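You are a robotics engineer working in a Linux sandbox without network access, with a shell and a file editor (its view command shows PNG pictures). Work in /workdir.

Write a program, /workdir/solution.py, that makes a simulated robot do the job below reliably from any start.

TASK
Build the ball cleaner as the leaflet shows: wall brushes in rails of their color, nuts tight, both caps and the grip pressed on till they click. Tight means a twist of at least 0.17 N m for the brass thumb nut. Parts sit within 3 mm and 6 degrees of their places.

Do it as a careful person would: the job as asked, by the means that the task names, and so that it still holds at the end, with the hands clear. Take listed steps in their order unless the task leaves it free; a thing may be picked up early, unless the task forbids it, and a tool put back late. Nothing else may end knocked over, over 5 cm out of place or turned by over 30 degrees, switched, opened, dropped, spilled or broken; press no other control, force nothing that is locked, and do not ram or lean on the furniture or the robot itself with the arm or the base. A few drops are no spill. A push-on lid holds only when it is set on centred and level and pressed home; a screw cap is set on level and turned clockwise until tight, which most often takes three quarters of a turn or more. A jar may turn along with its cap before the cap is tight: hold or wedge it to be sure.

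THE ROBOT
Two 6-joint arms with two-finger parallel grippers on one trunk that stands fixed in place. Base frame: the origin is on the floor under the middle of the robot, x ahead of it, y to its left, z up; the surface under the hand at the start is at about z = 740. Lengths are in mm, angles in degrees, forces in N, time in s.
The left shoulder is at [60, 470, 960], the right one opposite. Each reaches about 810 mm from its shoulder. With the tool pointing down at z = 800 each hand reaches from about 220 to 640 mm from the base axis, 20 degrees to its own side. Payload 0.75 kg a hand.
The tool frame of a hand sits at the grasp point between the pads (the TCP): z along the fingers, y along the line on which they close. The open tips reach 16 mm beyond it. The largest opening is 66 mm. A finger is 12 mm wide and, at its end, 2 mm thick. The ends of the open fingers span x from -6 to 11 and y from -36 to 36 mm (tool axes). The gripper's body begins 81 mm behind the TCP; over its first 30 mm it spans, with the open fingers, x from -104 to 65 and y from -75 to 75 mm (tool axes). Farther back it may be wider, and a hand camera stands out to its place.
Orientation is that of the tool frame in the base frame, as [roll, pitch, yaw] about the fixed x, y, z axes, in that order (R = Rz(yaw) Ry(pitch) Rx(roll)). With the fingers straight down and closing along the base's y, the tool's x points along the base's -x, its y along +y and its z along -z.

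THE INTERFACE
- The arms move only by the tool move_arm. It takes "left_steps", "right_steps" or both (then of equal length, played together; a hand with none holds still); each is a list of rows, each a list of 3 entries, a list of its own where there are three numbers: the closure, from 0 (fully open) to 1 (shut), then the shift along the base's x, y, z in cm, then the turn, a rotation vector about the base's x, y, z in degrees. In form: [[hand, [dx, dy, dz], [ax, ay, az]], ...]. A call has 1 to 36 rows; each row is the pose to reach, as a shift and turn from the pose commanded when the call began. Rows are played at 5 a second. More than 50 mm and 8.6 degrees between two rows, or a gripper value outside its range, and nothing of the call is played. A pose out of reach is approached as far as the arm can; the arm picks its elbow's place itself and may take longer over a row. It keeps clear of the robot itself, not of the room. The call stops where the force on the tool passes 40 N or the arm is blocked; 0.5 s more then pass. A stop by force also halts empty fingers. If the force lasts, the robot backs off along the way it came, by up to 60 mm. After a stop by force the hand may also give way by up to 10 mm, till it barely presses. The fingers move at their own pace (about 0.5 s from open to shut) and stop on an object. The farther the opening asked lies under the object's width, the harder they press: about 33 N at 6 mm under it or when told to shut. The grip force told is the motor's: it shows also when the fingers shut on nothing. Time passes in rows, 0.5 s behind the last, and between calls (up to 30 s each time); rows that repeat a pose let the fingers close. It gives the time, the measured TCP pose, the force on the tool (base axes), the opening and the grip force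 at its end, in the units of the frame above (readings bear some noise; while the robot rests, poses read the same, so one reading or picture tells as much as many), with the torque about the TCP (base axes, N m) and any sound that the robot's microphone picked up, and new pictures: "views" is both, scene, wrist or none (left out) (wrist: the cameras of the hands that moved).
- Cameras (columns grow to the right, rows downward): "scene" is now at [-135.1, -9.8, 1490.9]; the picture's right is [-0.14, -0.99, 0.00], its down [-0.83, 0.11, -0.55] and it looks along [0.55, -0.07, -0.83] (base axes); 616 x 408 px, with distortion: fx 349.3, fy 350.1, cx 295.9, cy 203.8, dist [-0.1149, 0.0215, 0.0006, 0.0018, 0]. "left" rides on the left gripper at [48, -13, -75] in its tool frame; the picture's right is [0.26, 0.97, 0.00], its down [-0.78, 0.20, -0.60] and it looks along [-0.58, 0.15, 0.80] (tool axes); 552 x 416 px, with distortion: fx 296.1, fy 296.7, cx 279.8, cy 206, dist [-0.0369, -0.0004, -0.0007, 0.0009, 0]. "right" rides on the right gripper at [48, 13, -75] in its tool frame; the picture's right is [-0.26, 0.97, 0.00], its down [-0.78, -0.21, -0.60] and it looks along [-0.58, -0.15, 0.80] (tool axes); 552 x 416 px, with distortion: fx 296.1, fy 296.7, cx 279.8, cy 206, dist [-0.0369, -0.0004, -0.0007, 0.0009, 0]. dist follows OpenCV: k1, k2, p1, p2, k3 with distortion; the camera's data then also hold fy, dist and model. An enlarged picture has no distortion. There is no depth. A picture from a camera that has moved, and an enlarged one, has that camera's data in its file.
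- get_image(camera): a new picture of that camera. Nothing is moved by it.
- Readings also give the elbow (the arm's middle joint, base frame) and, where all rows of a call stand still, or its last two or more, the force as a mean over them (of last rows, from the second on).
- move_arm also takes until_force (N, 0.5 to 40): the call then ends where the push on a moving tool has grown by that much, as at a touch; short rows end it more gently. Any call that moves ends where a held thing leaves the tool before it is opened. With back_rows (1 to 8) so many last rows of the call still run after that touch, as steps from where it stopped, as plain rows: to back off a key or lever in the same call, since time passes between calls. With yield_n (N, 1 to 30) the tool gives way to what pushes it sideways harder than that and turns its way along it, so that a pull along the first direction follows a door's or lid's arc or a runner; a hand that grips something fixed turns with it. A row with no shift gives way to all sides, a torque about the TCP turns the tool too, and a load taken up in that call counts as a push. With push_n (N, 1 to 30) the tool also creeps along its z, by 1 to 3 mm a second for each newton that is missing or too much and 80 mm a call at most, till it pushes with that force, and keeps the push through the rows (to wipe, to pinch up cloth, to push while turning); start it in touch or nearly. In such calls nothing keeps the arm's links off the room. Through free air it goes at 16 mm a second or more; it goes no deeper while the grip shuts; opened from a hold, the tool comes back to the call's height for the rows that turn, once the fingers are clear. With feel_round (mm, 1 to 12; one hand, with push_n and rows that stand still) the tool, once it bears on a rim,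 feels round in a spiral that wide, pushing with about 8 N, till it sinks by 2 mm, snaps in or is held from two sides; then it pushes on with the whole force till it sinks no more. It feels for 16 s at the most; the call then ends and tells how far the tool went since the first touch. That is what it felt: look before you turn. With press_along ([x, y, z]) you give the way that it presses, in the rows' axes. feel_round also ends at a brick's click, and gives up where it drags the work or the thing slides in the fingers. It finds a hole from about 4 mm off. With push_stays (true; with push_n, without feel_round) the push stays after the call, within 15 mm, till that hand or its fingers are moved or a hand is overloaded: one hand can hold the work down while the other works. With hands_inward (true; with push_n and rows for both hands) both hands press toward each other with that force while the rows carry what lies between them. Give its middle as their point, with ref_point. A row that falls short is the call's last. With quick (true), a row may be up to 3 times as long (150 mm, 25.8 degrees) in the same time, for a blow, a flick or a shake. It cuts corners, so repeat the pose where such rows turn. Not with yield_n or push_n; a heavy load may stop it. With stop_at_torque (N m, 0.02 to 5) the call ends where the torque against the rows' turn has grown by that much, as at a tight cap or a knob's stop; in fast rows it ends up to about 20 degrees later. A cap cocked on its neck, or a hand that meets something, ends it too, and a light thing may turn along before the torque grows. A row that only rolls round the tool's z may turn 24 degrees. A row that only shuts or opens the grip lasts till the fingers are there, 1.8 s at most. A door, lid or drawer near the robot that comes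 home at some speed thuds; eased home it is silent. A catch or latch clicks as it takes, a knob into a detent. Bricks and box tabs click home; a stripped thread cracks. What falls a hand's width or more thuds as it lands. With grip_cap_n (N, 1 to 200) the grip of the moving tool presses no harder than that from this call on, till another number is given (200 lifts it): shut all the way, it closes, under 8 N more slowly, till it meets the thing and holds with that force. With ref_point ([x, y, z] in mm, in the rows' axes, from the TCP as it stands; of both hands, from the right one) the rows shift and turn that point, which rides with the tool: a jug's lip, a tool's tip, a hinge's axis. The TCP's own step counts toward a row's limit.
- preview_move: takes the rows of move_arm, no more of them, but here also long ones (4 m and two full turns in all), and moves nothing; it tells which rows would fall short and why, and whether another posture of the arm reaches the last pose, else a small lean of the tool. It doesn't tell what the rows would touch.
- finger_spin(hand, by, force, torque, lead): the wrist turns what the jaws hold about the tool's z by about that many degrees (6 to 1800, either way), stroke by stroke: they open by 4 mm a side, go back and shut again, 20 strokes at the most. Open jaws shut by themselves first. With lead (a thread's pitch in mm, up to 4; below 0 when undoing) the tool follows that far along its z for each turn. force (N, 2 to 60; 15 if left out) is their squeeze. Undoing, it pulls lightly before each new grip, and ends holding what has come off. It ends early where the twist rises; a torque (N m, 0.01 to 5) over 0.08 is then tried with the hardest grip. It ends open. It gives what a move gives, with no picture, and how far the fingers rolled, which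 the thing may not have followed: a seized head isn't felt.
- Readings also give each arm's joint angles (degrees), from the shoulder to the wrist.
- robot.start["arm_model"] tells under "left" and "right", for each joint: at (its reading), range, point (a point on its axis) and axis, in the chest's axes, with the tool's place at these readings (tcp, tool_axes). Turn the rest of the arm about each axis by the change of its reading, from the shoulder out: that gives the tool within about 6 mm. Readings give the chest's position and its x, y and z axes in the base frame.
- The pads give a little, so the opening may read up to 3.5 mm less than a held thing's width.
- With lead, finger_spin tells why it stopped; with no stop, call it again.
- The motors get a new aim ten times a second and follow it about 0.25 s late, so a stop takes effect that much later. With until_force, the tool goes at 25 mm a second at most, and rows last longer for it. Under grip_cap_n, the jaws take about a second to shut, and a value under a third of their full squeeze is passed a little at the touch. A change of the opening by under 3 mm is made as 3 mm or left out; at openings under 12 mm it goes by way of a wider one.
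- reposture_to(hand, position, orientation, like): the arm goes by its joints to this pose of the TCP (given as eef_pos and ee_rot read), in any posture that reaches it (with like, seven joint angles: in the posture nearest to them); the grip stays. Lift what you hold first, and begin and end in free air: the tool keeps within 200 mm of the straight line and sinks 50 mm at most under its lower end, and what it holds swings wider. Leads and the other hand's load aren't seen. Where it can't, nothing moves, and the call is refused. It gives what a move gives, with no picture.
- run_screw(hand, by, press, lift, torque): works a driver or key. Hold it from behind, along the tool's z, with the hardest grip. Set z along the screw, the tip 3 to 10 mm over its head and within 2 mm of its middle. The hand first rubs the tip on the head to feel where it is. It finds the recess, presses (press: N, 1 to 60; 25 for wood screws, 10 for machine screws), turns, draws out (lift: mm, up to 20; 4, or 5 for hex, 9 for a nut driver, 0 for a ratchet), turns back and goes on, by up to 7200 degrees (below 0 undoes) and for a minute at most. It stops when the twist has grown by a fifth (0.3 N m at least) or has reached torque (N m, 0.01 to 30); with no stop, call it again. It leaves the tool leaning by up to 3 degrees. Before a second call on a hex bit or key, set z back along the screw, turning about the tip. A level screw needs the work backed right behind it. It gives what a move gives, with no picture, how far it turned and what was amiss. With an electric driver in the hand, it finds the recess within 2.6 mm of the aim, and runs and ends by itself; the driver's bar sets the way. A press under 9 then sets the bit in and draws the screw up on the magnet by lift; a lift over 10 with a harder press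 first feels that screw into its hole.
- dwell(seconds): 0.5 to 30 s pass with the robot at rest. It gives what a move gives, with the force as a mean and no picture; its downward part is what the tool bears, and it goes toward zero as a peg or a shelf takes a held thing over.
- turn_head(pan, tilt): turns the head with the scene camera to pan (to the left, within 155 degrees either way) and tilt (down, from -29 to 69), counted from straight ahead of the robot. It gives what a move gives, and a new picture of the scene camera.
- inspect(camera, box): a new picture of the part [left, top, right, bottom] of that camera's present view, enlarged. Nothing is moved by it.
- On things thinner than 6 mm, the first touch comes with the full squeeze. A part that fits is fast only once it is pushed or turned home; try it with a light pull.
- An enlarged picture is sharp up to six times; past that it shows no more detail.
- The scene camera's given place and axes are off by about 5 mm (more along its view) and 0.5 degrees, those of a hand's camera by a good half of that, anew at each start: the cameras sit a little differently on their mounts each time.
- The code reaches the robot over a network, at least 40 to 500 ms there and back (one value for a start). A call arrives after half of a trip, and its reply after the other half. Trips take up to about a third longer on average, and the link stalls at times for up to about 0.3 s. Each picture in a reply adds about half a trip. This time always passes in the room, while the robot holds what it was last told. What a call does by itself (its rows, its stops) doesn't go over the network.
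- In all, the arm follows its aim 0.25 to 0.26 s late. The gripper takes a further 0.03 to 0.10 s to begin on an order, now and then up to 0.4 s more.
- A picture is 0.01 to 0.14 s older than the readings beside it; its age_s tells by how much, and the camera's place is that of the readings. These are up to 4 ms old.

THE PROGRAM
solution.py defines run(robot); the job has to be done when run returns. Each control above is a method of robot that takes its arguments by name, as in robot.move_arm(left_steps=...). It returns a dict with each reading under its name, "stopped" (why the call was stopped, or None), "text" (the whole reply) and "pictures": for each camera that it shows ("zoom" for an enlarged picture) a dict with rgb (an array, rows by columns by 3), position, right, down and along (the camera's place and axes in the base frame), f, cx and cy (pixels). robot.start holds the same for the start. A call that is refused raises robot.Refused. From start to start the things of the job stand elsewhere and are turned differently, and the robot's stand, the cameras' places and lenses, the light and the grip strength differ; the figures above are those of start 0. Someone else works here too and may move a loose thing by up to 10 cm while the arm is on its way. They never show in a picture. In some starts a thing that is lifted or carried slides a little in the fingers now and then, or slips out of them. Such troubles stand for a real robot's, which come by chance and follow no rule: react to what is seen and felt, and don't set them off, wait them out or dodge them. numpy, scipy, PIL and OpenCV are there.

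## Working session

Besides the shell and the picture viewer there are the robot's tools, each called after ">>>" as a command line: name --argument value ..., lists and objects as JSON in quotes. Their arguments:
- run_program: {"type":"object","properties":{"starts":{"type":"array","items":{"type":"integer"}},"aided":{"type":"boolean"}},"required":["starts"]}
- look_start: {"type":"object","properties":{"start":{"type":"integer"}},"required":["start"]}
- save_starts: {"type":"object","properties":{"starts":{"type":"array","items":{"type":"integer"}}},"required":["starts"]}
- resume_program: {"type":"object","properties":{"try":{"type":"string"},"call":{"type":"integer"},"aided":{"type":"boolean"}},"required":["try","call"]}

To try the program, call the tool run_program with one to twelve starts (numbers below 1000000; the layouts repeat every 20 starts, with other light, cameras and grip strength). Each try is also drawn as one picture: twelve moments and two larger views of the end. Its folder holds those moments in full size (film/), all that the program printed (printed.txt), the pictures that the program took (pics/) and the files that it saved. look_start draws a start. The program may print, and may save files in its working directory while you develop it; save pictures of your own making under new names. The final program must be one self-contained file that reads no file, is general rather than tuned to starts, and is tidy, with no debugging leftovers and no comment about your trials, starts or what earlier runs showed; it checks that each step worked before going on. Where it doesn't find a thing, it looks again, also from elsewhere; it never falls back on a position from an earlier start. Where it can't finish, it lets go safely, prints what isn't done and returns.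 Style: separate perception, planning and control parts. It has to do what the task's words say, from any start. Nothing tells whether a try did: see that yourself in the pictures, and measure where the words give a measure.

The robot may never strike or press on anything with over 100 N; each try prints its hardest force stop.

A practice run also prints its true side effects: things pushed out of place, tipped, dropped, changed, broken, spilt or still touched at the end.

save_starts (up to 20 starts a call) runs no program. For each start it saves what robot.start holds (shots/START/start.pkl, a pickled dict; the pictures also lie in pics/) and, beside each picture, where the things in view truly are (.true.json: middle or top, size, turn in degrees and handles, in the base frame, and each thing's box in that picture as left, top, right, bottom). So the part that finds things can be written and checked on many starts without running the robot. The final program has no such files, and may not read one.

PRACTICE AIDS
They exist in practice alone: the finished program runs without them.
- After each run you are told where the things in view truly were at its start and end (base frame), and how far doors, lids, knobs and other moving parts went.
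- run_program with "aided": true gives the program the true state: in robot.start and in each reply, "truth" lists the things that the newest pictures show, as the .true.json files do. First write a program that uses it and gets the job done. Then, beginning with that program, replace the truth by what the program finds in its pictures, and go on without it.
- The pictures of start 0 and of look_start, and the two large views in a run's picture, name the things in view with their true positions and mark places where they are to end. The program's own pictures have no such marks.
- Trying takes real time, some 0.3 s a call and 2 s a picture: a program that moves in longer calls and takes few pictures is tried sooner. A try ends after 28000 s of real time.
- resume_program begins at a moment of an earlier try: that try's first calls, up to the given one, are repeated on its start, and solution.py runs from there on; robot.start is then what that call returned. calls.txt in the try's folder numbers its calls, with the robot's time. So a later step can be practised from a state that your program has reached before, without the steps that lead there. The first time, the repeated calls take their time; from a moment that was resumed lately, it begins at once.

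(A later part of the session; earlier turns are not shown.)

```bash
cd /workdir; cat src/e_scene.py
```

```text
# =============================================================================
# Perception: finding and following the things in pictures
# =============================================================================

Shot = namedtuple("Shot", "picture camera")
Area = namedtuple("Area", "middle half")
# How a thing lies on its patch of ground, and how far it may be off that.
Stance = namedtuple("Stance", "rest slack fallen")
Sighting = namedtuple("Sighting", "score ground stance shot")
TABLE_HEIGHT = 740.0
TABLE = Area((500, 0), (250, 560))
TILES = [Area((x, y), (165, 210)) for x in (310, 610) for y in (0, 390, -390)]
GOOD_SCORE, FINGERS_SHARE, ENOUGH_POINTS = 0.98, 0.6, 25
BASES = ("board", "tub")
BEARERS = (*BASES, "floor brush", "lid")
FALLEN_SLACK = spread(0, 0, 1.5, 4, 4, 0)


def standing(shift, yaw):
    """Covariance of a thing that stands flat."""
    return spread(shift, shift, 0.15, 0.08, 0.08, yaw)


def laid_out(thing):
    """The stance in which a thing stands in the kit."""
    height = ON_PEGS.get(thing.name, 0)
    return Stance(upright(z=height), spread(0, 0, 4, 0.3, 0.3, 0) * bool(height), False)


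def alike(first, second, distance, any_yaw=False):
    """Tells whether two poses are within a distance, and turned about the same way."""
    change = np.linalg.norm(first - second, axis=0)
    return change[3] < distance and change[2 * any_yaw:3].max() < 0.43


def grid(area, step):
    """Spots that cover an area."""
    axes = [np.arange(centre - reach, centre + reach + step / 2, step) for centre, reach in zip(*area)]
    return np.array(np.meshgrid(*axes)).reshape(2, -1).T


def on_table(area, step):
    return np.insert(grid(area, step), 2, TABLE_HEIGHT, axis=1)


def table_colour(shot):
    """The colour that the bare table has in a picture, beside which all others are judged."""
    spots = apply(inverse(shot.camera.pose), on_table(TABLE, 12))
    samples = shot.picture.smooth[shot.picture.indices(spots[shot.picture.shows(spots)])]
    blueness = samples[:, 2] / samples.sum(1)
    pale = samples.sum(1) > 0.8 * np.median(samples.sum(1))
    return np.median(samples[pale & (blueness >= np.percentile(blueness[pale], 65))], axis=0)


class Scene:
    """The things on the table and the three cameras that see them."""

    def __init__(self, body, belief):
        self.body, self.belief = body, belief
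        self.table = Frame(belief, None, upright(z=TABLE_HEIGHT), spread(0.01, 0.01, 2, 0.01, 0.01, 0.01))
        self.neck = Frame(belief, None, np.eye(4), np.eye(6))
        self.head = Frame(belief, self.neck, np.eye(4), spread(5, 5, 8, 0.5, 0.5, 0.5))
        self.kit = [Thing(belief, name) for name in KIT]
        self.tub = self.kit[KIT.index("tub")]
        self.overview, self.white = None, None

    @property
    def things(self):
        return [thing for thing in self.kit if thing.root.parent]

    @property
    def missing(self):
        return [thing for thing in self.kit if not thing.parent]

    def named(self, name):
        return [thing for thing in self.things if thing.name == name]

    def turning_with(self, thing):
        """What rides on the rotor, the topmost first, if a thing is the rotor or one of those."""
        riders = [rider for rider in self.things for rotor in self.named("rotor") if rider.rides_on(rotor)]
        return sorted(riders, key=lambda rider: -rider.top) if thing.name == "rotor" or thing in riders else []

    def turn_head(self, pan, tilt):
        self.overview = Picture(self.body.call("turn_head", pan=pan, tilt=tilt)["pictures"]["scene"])
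        self.neck.put(None, self.overview.read, spread(1, 1, 1, 0.15, 0.15, 0.15))
        self.white = table_colour(Shot(self.overview, self.head))

    def hand_shot(self, arm):
        reply = self.body.call("get_image", camera=arm.side)
        return Shot(Picture(reply["pictures"][arm.side]), arm.camera)

    def zoom(self, points, margin=15):
        """An enlarged scene picture that shows some points."""
        spots = apply(inverse(self.head.pose), points)
        pixels, size = self.overview.project(spots), self.overview.size
        half = np.ptp(pixels, axis=0) / 2 + margin * self.overview.focal / spots[:, 2].mean()
        half = size / 2 * np.clip(np.max(2 * half / size), 1 / 7, 1)
        middle = np.clip((pixels.min(0) + pixels.max(0)) / 2, half, size - half)
        box = np.r_[middle - half, middle + half].round().astype(int).tolist()
        return Shot(Picture(self.body.call("inspect", camera="scene", box=box)["pictures"]["zoom"]), self.head)

    def blockers(self, shot, seen=()):
        """All that can hide the things `seen`, in the camera's frame."""
        lumps = [(thing.model, thing.pose) for thing in self.things if thing not in seen and thing.name != "board"]
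        for arm in self.body.arms:
            lumps += [(lump, arm.tool.pose @ at) for lump, at in fingers(arm.width)]
            lumps += [] if shot.camera is arm.camera else arm.lumps()
        to_camera = inverse(shot.camera.pose)
        return [(lump, to_camera @ at) for lump, at in lumps + [(TRUNK, np.eye(4))]]

    def match(self, shot, frame, members, blockers, least, doubt=None):
        """Fits models that ride on a frame to a picture; learns from a fit with the `least` share and returns it.

        Where the frame fits clearly better once `doubt` is allowed for, it is taken to have shifted.
        """
        prior, rows = frame.seen_from(shot.camera)
        points = np.vstack([apply(at, model.points) for model, at in members])
        sight = np.r_[(points.min(0) + points.max(0)) / 2 - inverse(prior)[:3, 3], 0, 0, 0]
        sight *= 0.001 + 0.15 / np.linalg.norm(np.ptp(points, axis=0))
        cov = rows @ self.belief.cov @ rows.T + spread(0.1, 0.1, 0.1, 0.1, 0.1, 0.1) + np.outer(sight, sight)
        found = fit(shot.picture, members, prior, cov, blockers)
        if doubt is not None and found.share < 0.8 and found.count >= ENOUGH_POINTS:
            shifted = fit(shot.picture, members, prior, cov + doubt, blockers)
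            if shifted.share > max(found.share + 0.08, least + 0.04) and shifted.count >= ENOUGH_POINTS:
                frame.loosen(doubt)
                found, cov = shifted, cov + doubt
        if found.share >= least:
            self.belief.learn(rows, cov, pose_twist(inverse(prior) @ found.pose), found.cov)
        return found

    def measure(self, shot, thing, doubt=None):
        """Measures a thing, and the tub or a board with what stands firmly on it.

        Tells whether it is there, or None if it is hidden.
        """
        group = [thing] + [other for other in self.things
                           if other.parent is thing and thing.parent is self.table and other.name != "rotor"]
        members = [(member.model, inverse(thing.pose) @ member.pose) for member in group]
        found = self.match(shot, thing, members, self.blockers(shot, group), thing.share,
                           thing.doubt if doubt is None else doubt)
        return True if found.share >= thing.share else False if found.count >= ENOUGH_POINTS else None

    def calibrate(self, arm, picture):
        """Finds how a hand's camera sits, from its view of its own fingers."""
        found = self.match(Shot(picture, arm.camera), arm.tool, fingers(arm.width), (), FINGERS_SHARE)
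        return found.share >= FINGERS_SHARE

    def realign(self, shot, thing):
        """Tells apart the turns at which a thing looks nearly the same; returns by how much it was mistaken."""
        turns, detail = LOOKALIKES[thing.name]
        placed, blockers = thing.seen_from(shot.camera)[0], self.blockers(shot, [thing])
        cov = spread(0.3, 0.3, 0.5, 0.2, 0.2, 1.5)
        best = max(turns, key=lambda yaw: fit(shot.picture, [(detail, np.eye(4))], placed @ upright(yaw=yaw), cov,
                                              blockers + [(thing.model, placed @ upright(yaw=yaw))]).share)
        thing.shift(upright(yaw=best))
        return best

    @property
    def bearers(self):
        """The things on which a fallen part may come to lie."""
        return [thing for thing in self.things if thing.name in BEARERS and tilt_of(thing.pose) < 10]

    def support(self, spots, bearers):
        """The height of the table and of each of some things over each spot."""
        heights = [np.full(len(spots), self.table.pose[2, 3])]
        for bearer in bearers:
            local = apply(inverse(bearer.pose), np.insert(spots, 2, bearer.pose[2, 3], axis=1))
            heights.append(bearer.pose[2, 3] + bearer.model.top(local[:, :2]))
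        return np.array(heights)

    def explained(self, shot, thing, placed):
        """Tells whether known things show where a thing would, at a pose in the camera's frame."""
        points = apply(placed, thing.model.surface(inverse(placed)[:3, 3], 60)[0])
        met = np.zeros(len(points), bool)
        for other in self.things:
            if (other.name == "board") == (thing.name == "board"):
                local = inverse(other.pose) @ shot.camera.pose
                ends = points * (1.008 if other.name in BEARERS else 2)
                met |= other.model.trace(np.tile(local[:3, 3], (len(points), 1)), apply(local, ends)).any(1)
        return met.mean() > 0.6

    def seeds(self, shot, white, thing, area, stance):
        """Yields the likely poses of the ground under a thing in some stance, with their covariance."""
        to_camera, step = inverse(shot.camera.pose), max(3.0, thing.size / 45)
        spots = grid(area, step)
        bearers = [] if thing.name in BASES else self.bearers if stance.fallen else self.named("board")
        spots = apply(to_camera, np.c_[spots, self.support(spots, bearers).max(0)])
        spots = spots[shot.picture.shows(spots)]
        period = thing.period if abs(stance.rest[2, 2]) > 0.999 else 360
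        yaw_step = max(6.0, np.degrees(3 * step / thing.size))
        turns = [to_camera[:3, :3] @ turn((0, 0, yaw)) for yaw in np.arange(0, period or 1, yaw_step)]
        cov = stance.slack + spread(step, step, 0.3, 0.3, 0.3, 0.6 * yaw_step if period else 0.01)
        tried = []
        for ground in sweep(shot.picture, white, thing.model, stance.rest, turns, spots, step) if len(spots) else ():
            if not any(alike(ground, other, thing.size / 4) for other in tried) \
                    and not self.explained(shot, thing, ground @ stance.rest):
                tried.append(ground)
                yield ground, cov

    def judge(self, shot, white, thing, stance, ground, cov):
        """Fits a thing to a picture from a guess, and scores how well its edges and colours show."""
        blockers = self.blockers(shot, [other for other in self.things if not stance.fallen])
        for _ in range(2):
            found = fit(shot.picture, [(thing.model, stance.rest)], ground, cov, blockers)
            ground = found.pose
        inside, beside = colour_fit(shot.picture, white, thing.model, ground @ stance.rest)
        placed = shot.camera.pose @ ground
        score = found.share + 0.6 * inside - 0.5 * beside + 0.2 * (thing.name in BASES) \
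            - 0.1 * sum(alike(placed @ stance.rest, miss, 6, not thing.period) for miss in thing.misses)
        plain = inside > 0.5 and found.share > thing.share and found.count >= ENOUGH_POINTS \
            and shot.picture.shows(apply(ground @ stance.rest, thing.model.hull)).mean() > 0.85
        return Sighting(score if plain else score - 1, placed, stance, shot)

    def sightings(self, shot, thing, area, stances):
        """The poses in an area at which a picture seems to show a thing, the best first."""
        white = self.white if shot.camera is self.head else table_colour(shot)
        found = [self.judge(shot, white, thing, stance, *seed)
                 for stance in stances for seed in islice(self.seeds(shot, white, thing, area, stance), 5)]
        return sorted(found, key=lambda sighting: -sighting.score)

    def accept(self, thing, sightings):
        """Takes a thing to lie at the best of some sightings if that is good; tells whether it is."""
        score, placed, stance, shot = max(sightings, key=lambda sighting: sighting.score, default=[0] * 4)
        if score < GOOD_SCORE:
            return False
        boards = [] if thing.name in BASES else self.named("board")
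        index = self.support(placed[None, :2, 3], boards).argmax()
        parent = ([self.table] + boards)[index]
        local = inverse(parent.pose) @ placed
        if not stance.fallen:
            local = upright(*local[:2, 3], parent.model.high[2] if index else 0, yaw_of(local) if thing.period else 0)
        yaw = 4 if thing.period or stance.fallen else 0.01
        thing.put(parent, local @ stance.rest, carried(inverse(stance.rest), standing(12, yaw) + stance.slack))
        thing.doubt = carried(inverse(stance.rest), standing(4, yaw))
        self.measure(shot, thing)
        return True

    def comb(self, views, things):
        """Looks for things that stand as they are laid out, in some shots with the area to search in each."""
        in_vain = set()
        for thing in things:
            if thing.name in in_vain or not self.accept(thing, [
                    found for shot, area in views for found in self.sightings(shot, thing, area, [laid_out(thing)])]):
                in_vain.add(thing.name)

    def hunt(self, thing, shot, area, hints):
        """Looks for a thing that may have fallen, in an area and at some poses; tells whether it is found.

        What the head sees is checked in close-ups.
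        """
        stances = [laid_out(thing)] + [Stance(rest, FALLEN_SLACK, True) for rest in rests(thing.name)]
        found = self.sightings(shot, thing, area, stances)
        if shot.camera is self.head:
            reach, spots = 0.6 * thing.size * CUBE, []
            for sighting in found:
                if all(np.linalg.norm(sighting.ground[:3, 3] - spot) > 25 for spot in spots):
                    spots.append(sighting.ground[:3, 3])
            found = [close for spot in spots[:3]
                     for close in self.sightings(self.zoom(spot + reach), thing, Area(spot[:2], (15, 15)), stances)]
            stance = Stance(np.eye(4), spread(1.5, 1.5, 5, 3, 3, 3), True)
            found += [self.judge(self.zoom(apply(hint, reach)), self.white, thing, stance,
                                 inverse(self.head.pose) @ hint, stance.slack) for hint in hints]
        return self.accept(thing, found)

    def review(self, base):
        """Takes a close look at the tub or a board, and at what is on it; what is gone is then missing."""
        shot = self.zoom(np.vstack([base.corners, base.corners + 50 * UP]), 5)
        if self.measure(shot, base) is False:
            shot = self.zoom(base.corners, 110)
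            if not self.measure(shot, base, standing(45, 12)):
                base.lose()
        for thing in self.things:
            if thing.parent is base and base is not self.tub and self.measure(shot, thing) is False:
                thing.lose()
        return shot

    def survey(self):
        """Checks from the head where the things are, and looks over the boards for those that are missing."""
        self.comb([(Shot(self.overview, self.head), TABLE)], [base for base in self.missing if base.name in BASES])
        for tub in self.named("tub"):
            self.review(tub)
        views = [(self.review(board), Area(board.pose[:2, 3], np.ptp(board.corners, axis=0)[:2] / 2))
                 for board in self.named("board")]
        self.comb(views, [thing for thing in self.missing if thing.grasp is None])
```

```bash
cd /workdir; cat src/ea_plan.py src/f_control.py
```

```text
# =============================================================================
# Planning: where each part goes, and how it is held on the way
# =============================================================================


class Halt(Exception):
    """Something cannot be done; the text says what."""


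class Mishap(Halt):
    """Something did not go as expected, and is worth another try."""


class Grasp:
    """How a part is held, in its own frame; `flat` faces also fix its turn in the fingers."""

    def __init__(self, spot, yaw, lean, width, flat, cost):
        self.width, self.flat, self.cost = width, flat, cost
        self.frame, self.tool = upright(*spot, yaw), hand_pose(spot, yaw, lean)
        self.opening = min(OPEN, width + 18) if width else 0


class Place(namedtuple("Place", "base seat entry leave")):
    """A seat on a base; a part meets it at the height `entry`, and is brought down to `leave`."""

    @property
    def pose(self):
        return self.base.pose @ self.seat

    def offset_of(self, part):
        """How far a part is from the seat, along the axes of the base."""
        return (inverse(self.base.pose) @ part.pose - self.seat)[:3, 3]

    def tool_for(self, part, height, aside=(0, 0)):
        """The tool's pose that holds a part at a height over the seat."""
        return self.base.pose @ pose((*aside, height)) @ self.seat @ inverse(part.local)


TURNS = [upright(yaw=yaw) for yaw in range(0, 360, 20)]
USUAL_LEANS = (0, 10, 18, 26, 34, 42)
# The leans with which a part that lies on its side or on its head is taken and turned up.
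TURNING_LEANS = (-25, -40, 50, -50, 63, -63, 90, -90, 140, -130, 180)


def grasps(spots, width, flat=False, leans=USUAL_LEANS, best=0):
    """Grasps at spots that are given as (spot, yaw, cost)."""
    return [Grasp(spot, yaw, lean, width, flat, cost + abs(lean - best) / 10)
            for spot, yaw, cost in spots for lean in leans]


def all_round(height, cost=0):
    return [((0, 0, height), yaw, cost) for yaw in range(0, 360, 20)]


def round_grasps(height, width, fallen_height):
    """Grasps on a round part: the usual ones, and dearer ones for when it has fallen over."""
    return grasps(all_round(height), width) + grasps(all_round(fallen_height, 4), width, leans=(*TURNING_LEANS, 40))


BRUSH_GRASPS = grasps([((-1, 0, 55), 0, 0), ((1, 0, 55), 180, 3)], 40, True, (-20, -10, *USUAL_LEANS), 18) \
    + grasps([((-3.5, 0, 54), yaw, 6) for yaw in (0, 180)], 40, True, (*TURNING_LEANS[:8], 42)) \
    + grasps([((-3.5, 0, z), yaw, 9) for z in (30, 8) for yaw in (0, 180)], 40, True, (90, -90, 63, -63, 117, -117))
GRASPS = {
    "floor brush": grasps(all_round(20), 23),
    "red wall brush": BRUSH_GRASPS,
    "blue wall brush": BRUSH_GRASPS,
    "rotor": grasps(all_round(60), 12) + grasps(all_round(55, 4), 12, leans=TURNING_LEANS[:8]),
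    "seal ring": grasps([((*polar(75, ear + side * 24), height), ear + side * 114, cost)
                         for ear in (0, 110, -110) for side in (-1, 1) for height, cost in ((3, 0), (7, 4))], 9, True),
    "lid": grasps([((*PORT, 13), yaw, cost) for yaw, cost in ((30, 0), (-30, 0), (0, 1), (150, 2), (-150, 2))], 49),
    "nut": round_grasps(11, 25, 10),
    "port cap": round_grasps(9, 58, 5),
    "bushing": round_grasps(15, 30, 11),
    "crank": grasps([((0, -16, 9), -90, 0), ((0, -16, 9), 90, 3)], 22.5, True)
    + grasps([((*CRANK_PIN, 25), yaw, 6) for yaw in (0, 180)], 8, leans=(*TURNING_LEANS[:8], 0, 42)),
    "shaft cap": round_grasps(9, 20.6, 7),
    "grip": round_grasps(22, 21.6, 22),
}
# The wrist turns a nut about the tool's own axis.
SPIN_HEIGHT = 11.5
SPINS = grasps([((*polar(-PINCH[0], yaw), SPIN_HEIGHT), yaw, 0) for yaw in range(0, 360, 20)], 25, leans=(0,))
TUB_BY_WALL = grasps([((-74.5, 0, 68), yaw, cost) for yaw, cost in ((-90, 0), (90, 0.5))], 9, True, (15, 26, 34))
TUB_BY_POST = grasps([((0, 0, 44), yaw, 0) for yaw in (-90, 90)], 8, leans=(0, 10, 18))


def pokes(part):
    """Ways to set shut fingertips on the top of a part."""
    return grasps(all_round(part.model.high[2] + TIP), 0, leans=(0, 10))


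def swivels(grip):
    """Grasps in which the grip can tip along with the crank that it stands on."""
    return [grasp for grasp in grasps(all_round(22), 21.6, leans=(0, 10))
            if abs((grip.local @ grasp.tool)[0, 1]) > 0.97]


# A step sets a part on the first free seat of its base, and leaves it "loose", "pressed" or "screwed".
Step = namedtuple("Step", "part base seats entry leave finish")
LEAFLET = [
    Step("floor brush", "tub", [upright(z=FLOOR)], POST_TOP - FLOOR, 0, "loose"),
    *[Step(f"{colour} wall brush", "tub", [upright(*polar(62.75, angle), FLOOR, angle)
                                           for angle in RAILS if RAILS[angle] == colour], RAIL_TOP - FLOOR, 25, "loose")
      for colour in ("red", "blue", "red", "blue")],
    Step("rotor", "tub", [upright(z=40)], POST_TOP - 40, 0, "loose"),
    Step("seal ring", "tub", [upright(z=RIM)], STUD_TOP - RIM, 6, "loose"),
    Step("lid", "tub", [upright(z=RIM + 5)], STUD_TOP - RIM - 5, 1, "loose"),
    *[Step("nut", "tub", [upright(*at, RIM + 10) for at in STUDS], STUD_TOP - RIM - 10, 7, "screwed")] * 3,
    Step("port cap", "lid", [upright(*PORT, 9)], 8, 1, "pressed"),
    Step("bushing", "lid", [upright(z=-1.5)], 46.5, 0, "loose"),
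    Step("crank", "rotor", [upright(z=69)], 18.5, 0, "loose"),
    Step("grip", "crank", [upright(*CRANK_PIN, CRANK_TOP)], 25, 7, "pressed"),
    Step("shaft cap", "rotor", [upright(z=81)], 6.5, 2.5, "pressed"),
]
# Here both hands reach all of the tub from straight above.
WORKPLACE = upright(292, -35, 0, 6)
BARE_TABLE = Area((370, 0), (120, 360))
# A held part is first looked at this far over the entry of its seat.
HOVER = 32


def handy(tool):
    """Tells whether a hand points downward with its fingers about level with each other."""
    return tool[2, 2] < -0.42 and abs(tool[2, 1]) < 0.35


class Planner:
    """Chooses the arm, the grasp and the seat, within reach and clear of all things."""

    def __init__(self, arms, scene):
        self.arms, self.scene = arms, scene

    def clear(self, tool, opening, but):
        """Tells whether the hand at a pose is free of the trunk, the table and all things but one."""
        lumps = [(lump, tool @ at) for lump, at in fingers(opening)] + [(lump, tool) for lump in PALM]
        corners = np.vstack([apply(at, lump.vertices) for lump, at in lumps])
        bearers = [bearer for bearer in self.scene.bearers if bearer.name in ("board", "lid") and bearer is not but]
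        if TRUNK.meets(corners, 20) or np.any(corners[:, 2] < self.scene.support(corners[:, :2], bearers).max(0) - 2.5):
            return False
        points = np.vstack([np.zeros((0, 3))] + [apply(thing.pose, thing.model.points) for thing in self.scene.things
                                                 if thing is not but and thing.name != "board"])
        points = points[np.linalg.norm(points - tool[:3, 3], axis=1) < 180]
        return not any(lump.meets(apply(inverse(at), points), 1.5) for lump, at in lumps)

    def reaches(self, arm, tool):
        """Tells whether an arm reaches a pose with its wrist neither straight nor rolled to its end."""
        joints = arm.posture(tool) if arm.stretch(tool) < arm.REACH - 6 and arm.bend(tool) > 15 else None
        return joints is not None and abs(joints[5]) < 165 and abs(joints[3]) < 100 and joints[4] > 10

    def workable(self, arm, tool, rise, opening, but):
        """Tells whether an arm can come straight down to a pose from some height."""
        return self.reaches(arm, lifted(tool, rise)) and self.reaches(arm, tool) and self.clear(tool, opening, but)

    def awkwardness(self, arm, tool):
        """A cost for turning the wrist far, for holding it straight and for reaching far."""
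        away = tool[:3, 3] - arm.shoulder
        twist = wrap(yaw_of(tool @ DOWN) - np.degrees(np.arctan2(away[1], away[0])))
        return (twist / 130) ** 2 + (22 / (arm.bend(tool) + 1)) ** 2 + (arm.stretch(tool) / 600) ** 4

    def holds(self, thing, where, choices):
        """Yields the workable ones of some grasps on a thing at a pose as (cost, arm, grasp), best first."""
        ranked = [(grasp.cost + self.awkwardness(arm, where @ grasp.tool), arm, grasp)
                  for grasp in choices if handy(where @ grasp.tool) for arm in self.arms]
        for cost, arm, grasp in sorted(ranked, key=lambda entry: entry[0]):
            if self.workable(arm, where @ grasp.tool, 50, grasp.opening, thing):
                yield cost, arm, grasp

    def hold(self, thing, choices):
        """The best arm and grasp for a thing where it stands."""
        for _, arm, grasp in self.holds(thing, thing.pose, choices):
            return arm, grasp
        raise Halt(f"no hand can reach the {thing.name}")

    def delivery(self, arm, part, grasp, places, limit=np.inf):
        """The cost and the first of some places that suits a part that is held in some way, or None."""
        turned = [(rank, place._replace(seat=place.seat @ spin))
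                  for rank, place in enumerate(places) for spin in TURNS[:1 if part.period else None]]
        ranked = [(3 * rank + self.awkwardness(arm, place.pose @ grasp.tool), place)
                  for rank, place in turned if handy(place.pose @ grasp.tool)]
        for cost, place in sorted(ranked, key=lambda entry: entry[0]):
            tool = lifted(place.pose @ grasp.tool, place.leave)
            if cost < limit and self.workable(arm, tool, place.entry + HOVER - place.leave, grasp.width + 8, part):
                return cost, place
        return None

    def direct(self, part, where, places):
        """The best arm and grasp to take a part from a pose to one of some places, or None."""
        best, least = None, np.inf
        choices = [grasp for grasp in GRASPS[part.name] if tilt_of(grasp.tool) + tilt_of(places[0].seat) > 110]
        for cost, arm, grasp in self.holds(part, where, choices):
            if cost >= least:
                break
            found = self.delivery(arm, part, grasp, places, least - cost)
            if found:
                best, least = (arm, grasp), cost + found[0]
        return best

    def seats(self, part, step):
        """The places of a step that no other part has taken."""
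        bases = self.scene.named(step.base)
        if not bases:
            raise Mishap(f"the {step.base} is not in sight")
        places = [Place(bases[0], seat, step.entry, step.leave) for seat in step.seats]
        return [place for place in places if not any(
            twin is not part and twin.parent is place.base and np.linalg.norm(place.offset_of(twin)[:2]) < 15
            for twin in self.scene.named(part.name))]

    def sitting_poses(self, part, step):
        """The poses that a part may have once it is set on one of its seats."""
        return [lifted(place.pose, height) for place in (self.seats(part, step) if self.scene.named(step.base) else ())
                for height in {0, place.leave}]

    def stops(self, part):
        """Places on the bare table with room for a part and a hand; the more upright and the nearer first."""
        spots = grid(BARE_TABLE, 40)
        size = np.abs(np.r_[part.model.low[:2], part.model.high[:2]]).max()
        for thing in self.scene.things:
            if thing is not part:
                local = apply(inverse(thing.pose), np.insert(spots, 2, thing.pose[2, 3], axis=1))
                outside = np.maximum(np.maximum(thing.model.low - local, local - thing.model.high), 0)
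                spots = spots[np.linalg.norm(outside, axis=1) > size + (20 if thing.name == "board" else 45)]
        spots = sorted(spots, key=lambda spot: np.linalg.norm(spot - part.pose[:2, 3]))[::3][:8]
        return [Place(self.scene.table, upright(*spot, 0, yaw) @ rest, 0, 0) for rest in rests(part.name)
                for spot in spots for yaw in range(0, 360, 45 if part.period or abs(rest[2, 2]) < 0.999 else 360)]

    def detour(self, part, holds, places):
        """One of some arms and grasps, and a stop from which the part gets on to some places or more upright."""
        stops = self.stops(part)
        for stop in stops:
            found = next(((arm, grasp, delivery[1]) for arm, grasp in holds
                          if (delivery := self.delivery(arm, part, grasp, [stop]))), None)
            better = [other for other in stops if tilt_of(other.seat) < tilt_of(stop.seat) - 20
                      and np.linalg.norm((other.seat - stop.seat)[:2, 3]) < 35][::-1]
            if found and (not places or self.direct(part, found[2].pose, places)
                          or better and self.direct(part, found[2].pose, better)):
                return found
        raise Halt(f"no hand can bring the {part.name} to its place")

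    def pick(self, part, step):
        """The arm and the grasp that take a part to its seat, or else to a stop on the way there."""
        places = self.seats(part, step)
        return self.direct(part, part.pose, places) or self.detour(
            part, [hold[1:] for hold in islice(self.holds(part, part.pose, GRASPS[part.name]), 12)], places)[:2]

    def place(self, arm, part, places):
        """Where to bring a held part: to one of some places if its grasp will do, else to a stop."""
        found = self.delivery(arm, part, part.grasp, places)
        return found[1] if found else self.detour(part, [(arm, part.grasp)], places)[2]

    def seat_of(self, part, step):
        """The place of a step in which a part sits, or is as deep as it goes before it is made fast, or None."""
        highest = 0 if step.finish == "loose" else step.leave + 2
        for place in self.seats(part, step) if part.parent else ():
            off = inverse(place.pose) @ part.pose
            if np.linalg.norm(off[:2, 3]) < 2.7 and -4 < off[2, 3] < highest + 2.7 \
                    and tilt_of(off) < 12 and (not part.period or abs(yaw_of(off)) < 5.5):
                return place
        return None

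    def lookouts(self, spots):
        """Yields for each of some spots an arm, the pose from which its camera looks down on it, and the spot."""
        for spot in spots:
            arm = max(self.arms, key=lambda arm: arm.sign * spot[1])
            away = spot - arm.shoulder[:2]
            goals = [hand_pose((*spot, TABLE_HEIGHT), np.degrees(np.arctan2(away[1], away[0])), lean)
                     @ pose((25, 0, -190)) for lean in (0, 15, 30)]
            for goal in [goal for goal in goals if self.workable(arm, goal, 0, OPEN, None)][:1]:
                yield arm, goal, spot


# =============================================================================
# Control: moving two soft arms
# =============================================================================

FULL_SQUEEZE = 200


class Arm:
    """One arm: its readings, its estimated tool and camera, and the aim that its motors hold.

    A joint sags from its aim and rests anywhere within a friction band, so the aim has to lead it.
    Each move also scatters a little, so where the aim lies is learnt over several moves.
    """

    BAND = np.array([0.23, 0.74, 0.35, 0.04, 0.12, 0.17])
    SCATTER = 0.12
    SAG = np.array([0, 0.23, 0.2, 1.3, 1.3, 0]) / 100
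    STIFFNESS = np.array([1.35, 3.9, 3.8, 0.8, 1.0, 0.25])
    READ_STIFFNESS = np.array([1.5, 2.0, 2.0, 0.45, 0.45, 0.25])
    REACH = 588.0

    def __init__(self, side, start, belief):
        self.side, self.sign = side, 1 if side == "left" else -1
        chest = pose(start["chest position"], np.transpose(start["chest axes"]))
        self.chain = Chain(start["arm_model"][side], chest)
        self.shoulder = self.chain.points[1]
        self.linkage = Linkage(belief, self.chain, self.chain.rest)
        self.read(start)
        self.tool = Frame(belief, self.linkage, np.eye(4), spread(1.5, 1.5, 2, 0.5, 0.5, 0.5))
        mount = inverse(self.reading) @ Picture(start["pictures"][side]).read
        self.camera = Frame(belief, self.tool, mount, spread(3, 3, 3, 0.4, 0.4, 0.4))
        self.opening = self.width
        self.lose_aim()

    def read(self, reply):
        def value(name):
            return np.array(reply[f"{self.side}_{name}"], float)

        self.reading = pose(value("eef_pos"), Rotation.from_euler("xyz", value("ee_rot"), True).as_matrix())
        self.force, self.torque = value("force"), value("torque")
        self.width, self.squeeze = float(value("grip_width")), float(value("gripper_force"))
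        rounded_joints = value("joint angles")[Chain.JOINTS]
        joints = self.chain.solve(self.reading, rounded_joints)
        self.joints = rounded_joints if joints is None else joints
        self.linkage.read(self.joints)

    @property
    def closure(self):
        return float(np.clip(1 - self.opening / OPEN, 0, 1))

    def lose_aim(self):
        """Guesses the aim anew after the robot has changed it by itself."""
        self.aim, self.unsure = self.joints + self.slack(), np.full(6, 0.4 ** 2)

    def learn_aim(self, moved, lead):
        """Takes in a free move: each joint that slid trails the aim by its lead."""
        slid = (np.abs(moved) > 0.1) & (np.abs(lead) > 0.01)
        slack = np.where(slid, lead, np.clip(self.aim - self.joints, -self.BAND, self.BAND))
        self.unsure = self.unsure + (0.02 + 0.01 * np.linalg.norm(moved[:5])) ** 2
        gain = self.unsure / (self.unsure + self.SCATTER ** 2)
        self.aim = self.aim + gain * (self.joints + slack - self.aim)
        self.unsure *= 1 - gain * slid

    def tool_at(self, joints):
        return self.chain.links(self.linkage.true_joints(joints))[0] @ self.tool.local

    def stretch(self, goal):
        """How far the wrist is from the shoulder with the tool at this pose."""
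        return np.linalg.norm(apply(goal, (0, 0, -200)) - self.shoulder)

    def bend(self, goal):
        """About how far the wrist is bent with the tool at this pose."""
        away, stretch = apply(goal, (0, 0, -200)) - self.shoulder, self.stretch(goal)
        upper, fore = np.linalg.norm(np.diff(self.chain.points[[1, 2, 4]], axis=0), axis=1)
        dip = np.arccos(np.clip((fore ** 2 + stretch ** 2 - upper ** 2) / (2 * fore * stretch), -1, 1)) \
            - np.arcsin(away[2] / stretch)
        forearm = np.r_[np.cos(dip) * away[:2] / np.linalg.norm(away[:2]), -np.sin(dip)]
        return np.degrees(np.arccos(np.clip(forearm @ goal[:3, 2], -1, 1)))

    def posture(self, goal, near=None):
        """Joint readings that put the tool truly at this pose, or None."""
        joints = self.linkage.solve(goal @ inverse(self.tool.local), self.chain.guess(goal) if near is None else near)
        if near is None and joints is not None:
            joints[5] = wrap(joints[5])
        low, high = self.chain.limits.T
        margin = 1 if near is None else -1
        return joints if joints is not None and np.all((joints > low + margin) & (joints < high - margin)) else None

    def line(self, goal, start=None, partly=False):
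        """Postures along a straight way of the tool from a posture to a pose, or `partly` as far as it goes."""
        way = [self.joints if start is None else start]
        first = self.tool_at(way[0])
        twist = pose_twist(inverse(first) @ goal)
        count = int(max(np.linalg.norm(twist[:3]) / 12, np.linalg.norm(twist[3:]) / 8)) + 1
        for share in np.arange(1, count + 1) / count:
            joints = self.posture(first @ twist_pose(share * twist), way[-1])
            if joints is None and not partly:
                raise Mishap(f"the {self.side} arm cannot reach {goal[:3, 3].round()}")
            way.append(way[-1] if joints is None else joints)
        return way

    def effort(self, way, speed):
        """How many rows each stretch of a way needs at a speed in mm for each row."""
        tools = [self.chain.links(joints)[0] for joints in way]
        steps = np.array([pose_twist(inverse(a) @ b) for a, b in zip(tools, tools[1:])])
        return np.maximum(np.linalg.norm(steps[:, :3], axis=1) / speed,
                          np.linalg.norm(steps[:, 3:], axis=1) / min(7.0, speed / 2.5)) + 1e-6

    def paced(self, way, speed):
        """One posture for each row, starting and ending gently."""
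        rows = np.r_[0, np.cumsum(self.effort(way, speed))]
        count = int(np.ceil(rows[-1] + 1.5))
        paces = np.minimum(1, np.minimum(np.arange(count) + 1, np.arange(count)[::-1] + 0.5) / 2)
        marks = np.cumsum(paces) / paces.sum() * rows[-1]
        return np.column_stack([np.interp(marks, rows, column) for column in np.transpose(way)])

    def leading(self, postures):
        """The aims that draw the joints through these postures against their friction."""
        aims, lead, resting = [], np.zeros(6), self.joints
        for joints in postures:
            moving = np.abs(joints - resting) > 0.05
            lead = np.where(moving, np.sign(joints - resting) * self.BAND, lead)
            resting = np.where(moving, joints, resting)
            aims.append(joints + lead)
        return aims

    def straining(self, force):
        """How far the aim must lie beyond the joints to push with a force."""
        tool, points, axes = self.chain.links(self.joints)
        bend = np.cross(axes, tool[:3, 3] - points) @ force / 1000 / self.STIFFNESS
        return bend + np.clip(bend, -self.BAND, self.BAND)

    def slack(self):
        """How far the aim lies from the joints, as the force reading tells."""
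        points, axes = self.chain.links(self.joints)[1:]
        torques = np.r_[np.cross(axes, points[4] - points)[:3] @ self.force / 1000, axes[3:] @ self.torque]
        return -torques / self.READ_STIFFNESS

    def rows(self, aims):
        """The aims as rows of move_arm."""
        start, *tools = (self.chain.links(aim - self.SAG * self.chain.levers(aim))[0] for aim in [self.aim, *aims])
        return [[self.closure, ((tool - start)[:3, 3] / 10).tolist(),
                 turn_vector(tool[:3, :3] @ start[:3, :3].T).tolist()] for tool in tools]

    def lumps(self):
        """The arm and the hand as lumps that can hide things, with their poses."""
        points = self.chain.links(self.joints)[1]
        limbs = [(Wedge(np.vstack([points[a] + 38 * CUBE, points[b] + 38 * CUBE])), np.eye(4))
                 for a, b in ((1, 2), (2, 4))]
        return limbs + [(lump, self.tool.pose) for lump in PALM]


class Body:
    """The robot's controls; every reply updates both arms and the count of parts that clicked home."""

    def __init__(self, robot, belief):
        self.robot = robot
        self.left, self.right = self.arms = [Arm(side, robot.start, belief) for side in ("left", "right")]
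        self.clicks = 0

    def call(self, control, **arguments):
        try:
            reply = getattr(self.robot, control)(**arguments)
        except self.robot.Refused as refusal:
            raise Mishap(f"{control} was refused: {refusal}") from refusal
        if "left_eef_pos" in reply:
            for arm in self.arms:
                arm.read(reply)
        heard = str(reply.get("heard"))
        self.clicks += heard.count("snap") + heard.count("click") - heard.count("pop")
        return reply

    def play(self, tracks, **limits):
        """Plays a list of aims for each arm; returns why they were stopped, or None."""
        length = max(len(aims) for aims in tracks.values())
        tracks = {arm: list(aims) + [aims[-1]] * (length - len(aims)) for arm, aims in tracks.items()}
        first, stopped = 0, None
        while first < length and not stopped:
            last = min(length, first + 36)
            reply = self.call("move_arm", **{f"{arm.side}_steps": arm.rows(aims[first:last])
                                             for arm, aims in tracks.items()}, **limits)
            stopped = reply["stopped"] or ("out of reach" if "out of reach" in reply["text"] else None)
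            for arm, aims in tracks.items():
                arm.aim = aims[last - 1]
                if stopped:
                    arm.lose_aim()
            first = last
        return stopped

    def follow(self, ways, speed, free=True):
        """Draws the arms along ways of postures, through `free` air or not; returns why they were stopped."""
        tracks = {arm: arm.leading(arm.paced(way, speed)) for arm, way in ways.items()}
        before = {arm: arm.joints for arm in ways}
        stopped = self.play(tracks)
        if free and not stopped:
            for arm, way in ways.items():
                arm.learn_aim(arm.joints - before[arm], tracks[arm][-1] - way[-1])
        return stopped

    def strain(self, arm, aim):
        """Eases the aim of an arm that bears on something to a new one."""
        return self.play({arm: [*np.linspace(arm.aim, aim, 5)[1:], aim]})

    def grip(self, arm, opening):
        """Opens or shuts a hand that stands still."""
        arm.opening = min(opening, OPEN)
        self.play({arm: [arm.aim] * 3}, grip_cap_n=FULL_SQUEEZE)

    def roll(self, arm, aim, angle, pace=22, **limits):
        """Waits for the fingers, takes up an aim and rolls the wrist to an angle; returns why it was stopped."""
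        count = int(abs(angle - aim[5]) / pace) + 2
        return self.play({arm: [arm.aim, *np.linspace(aim, np.r_[aim[:5], angle], count)]}, **limits)
```

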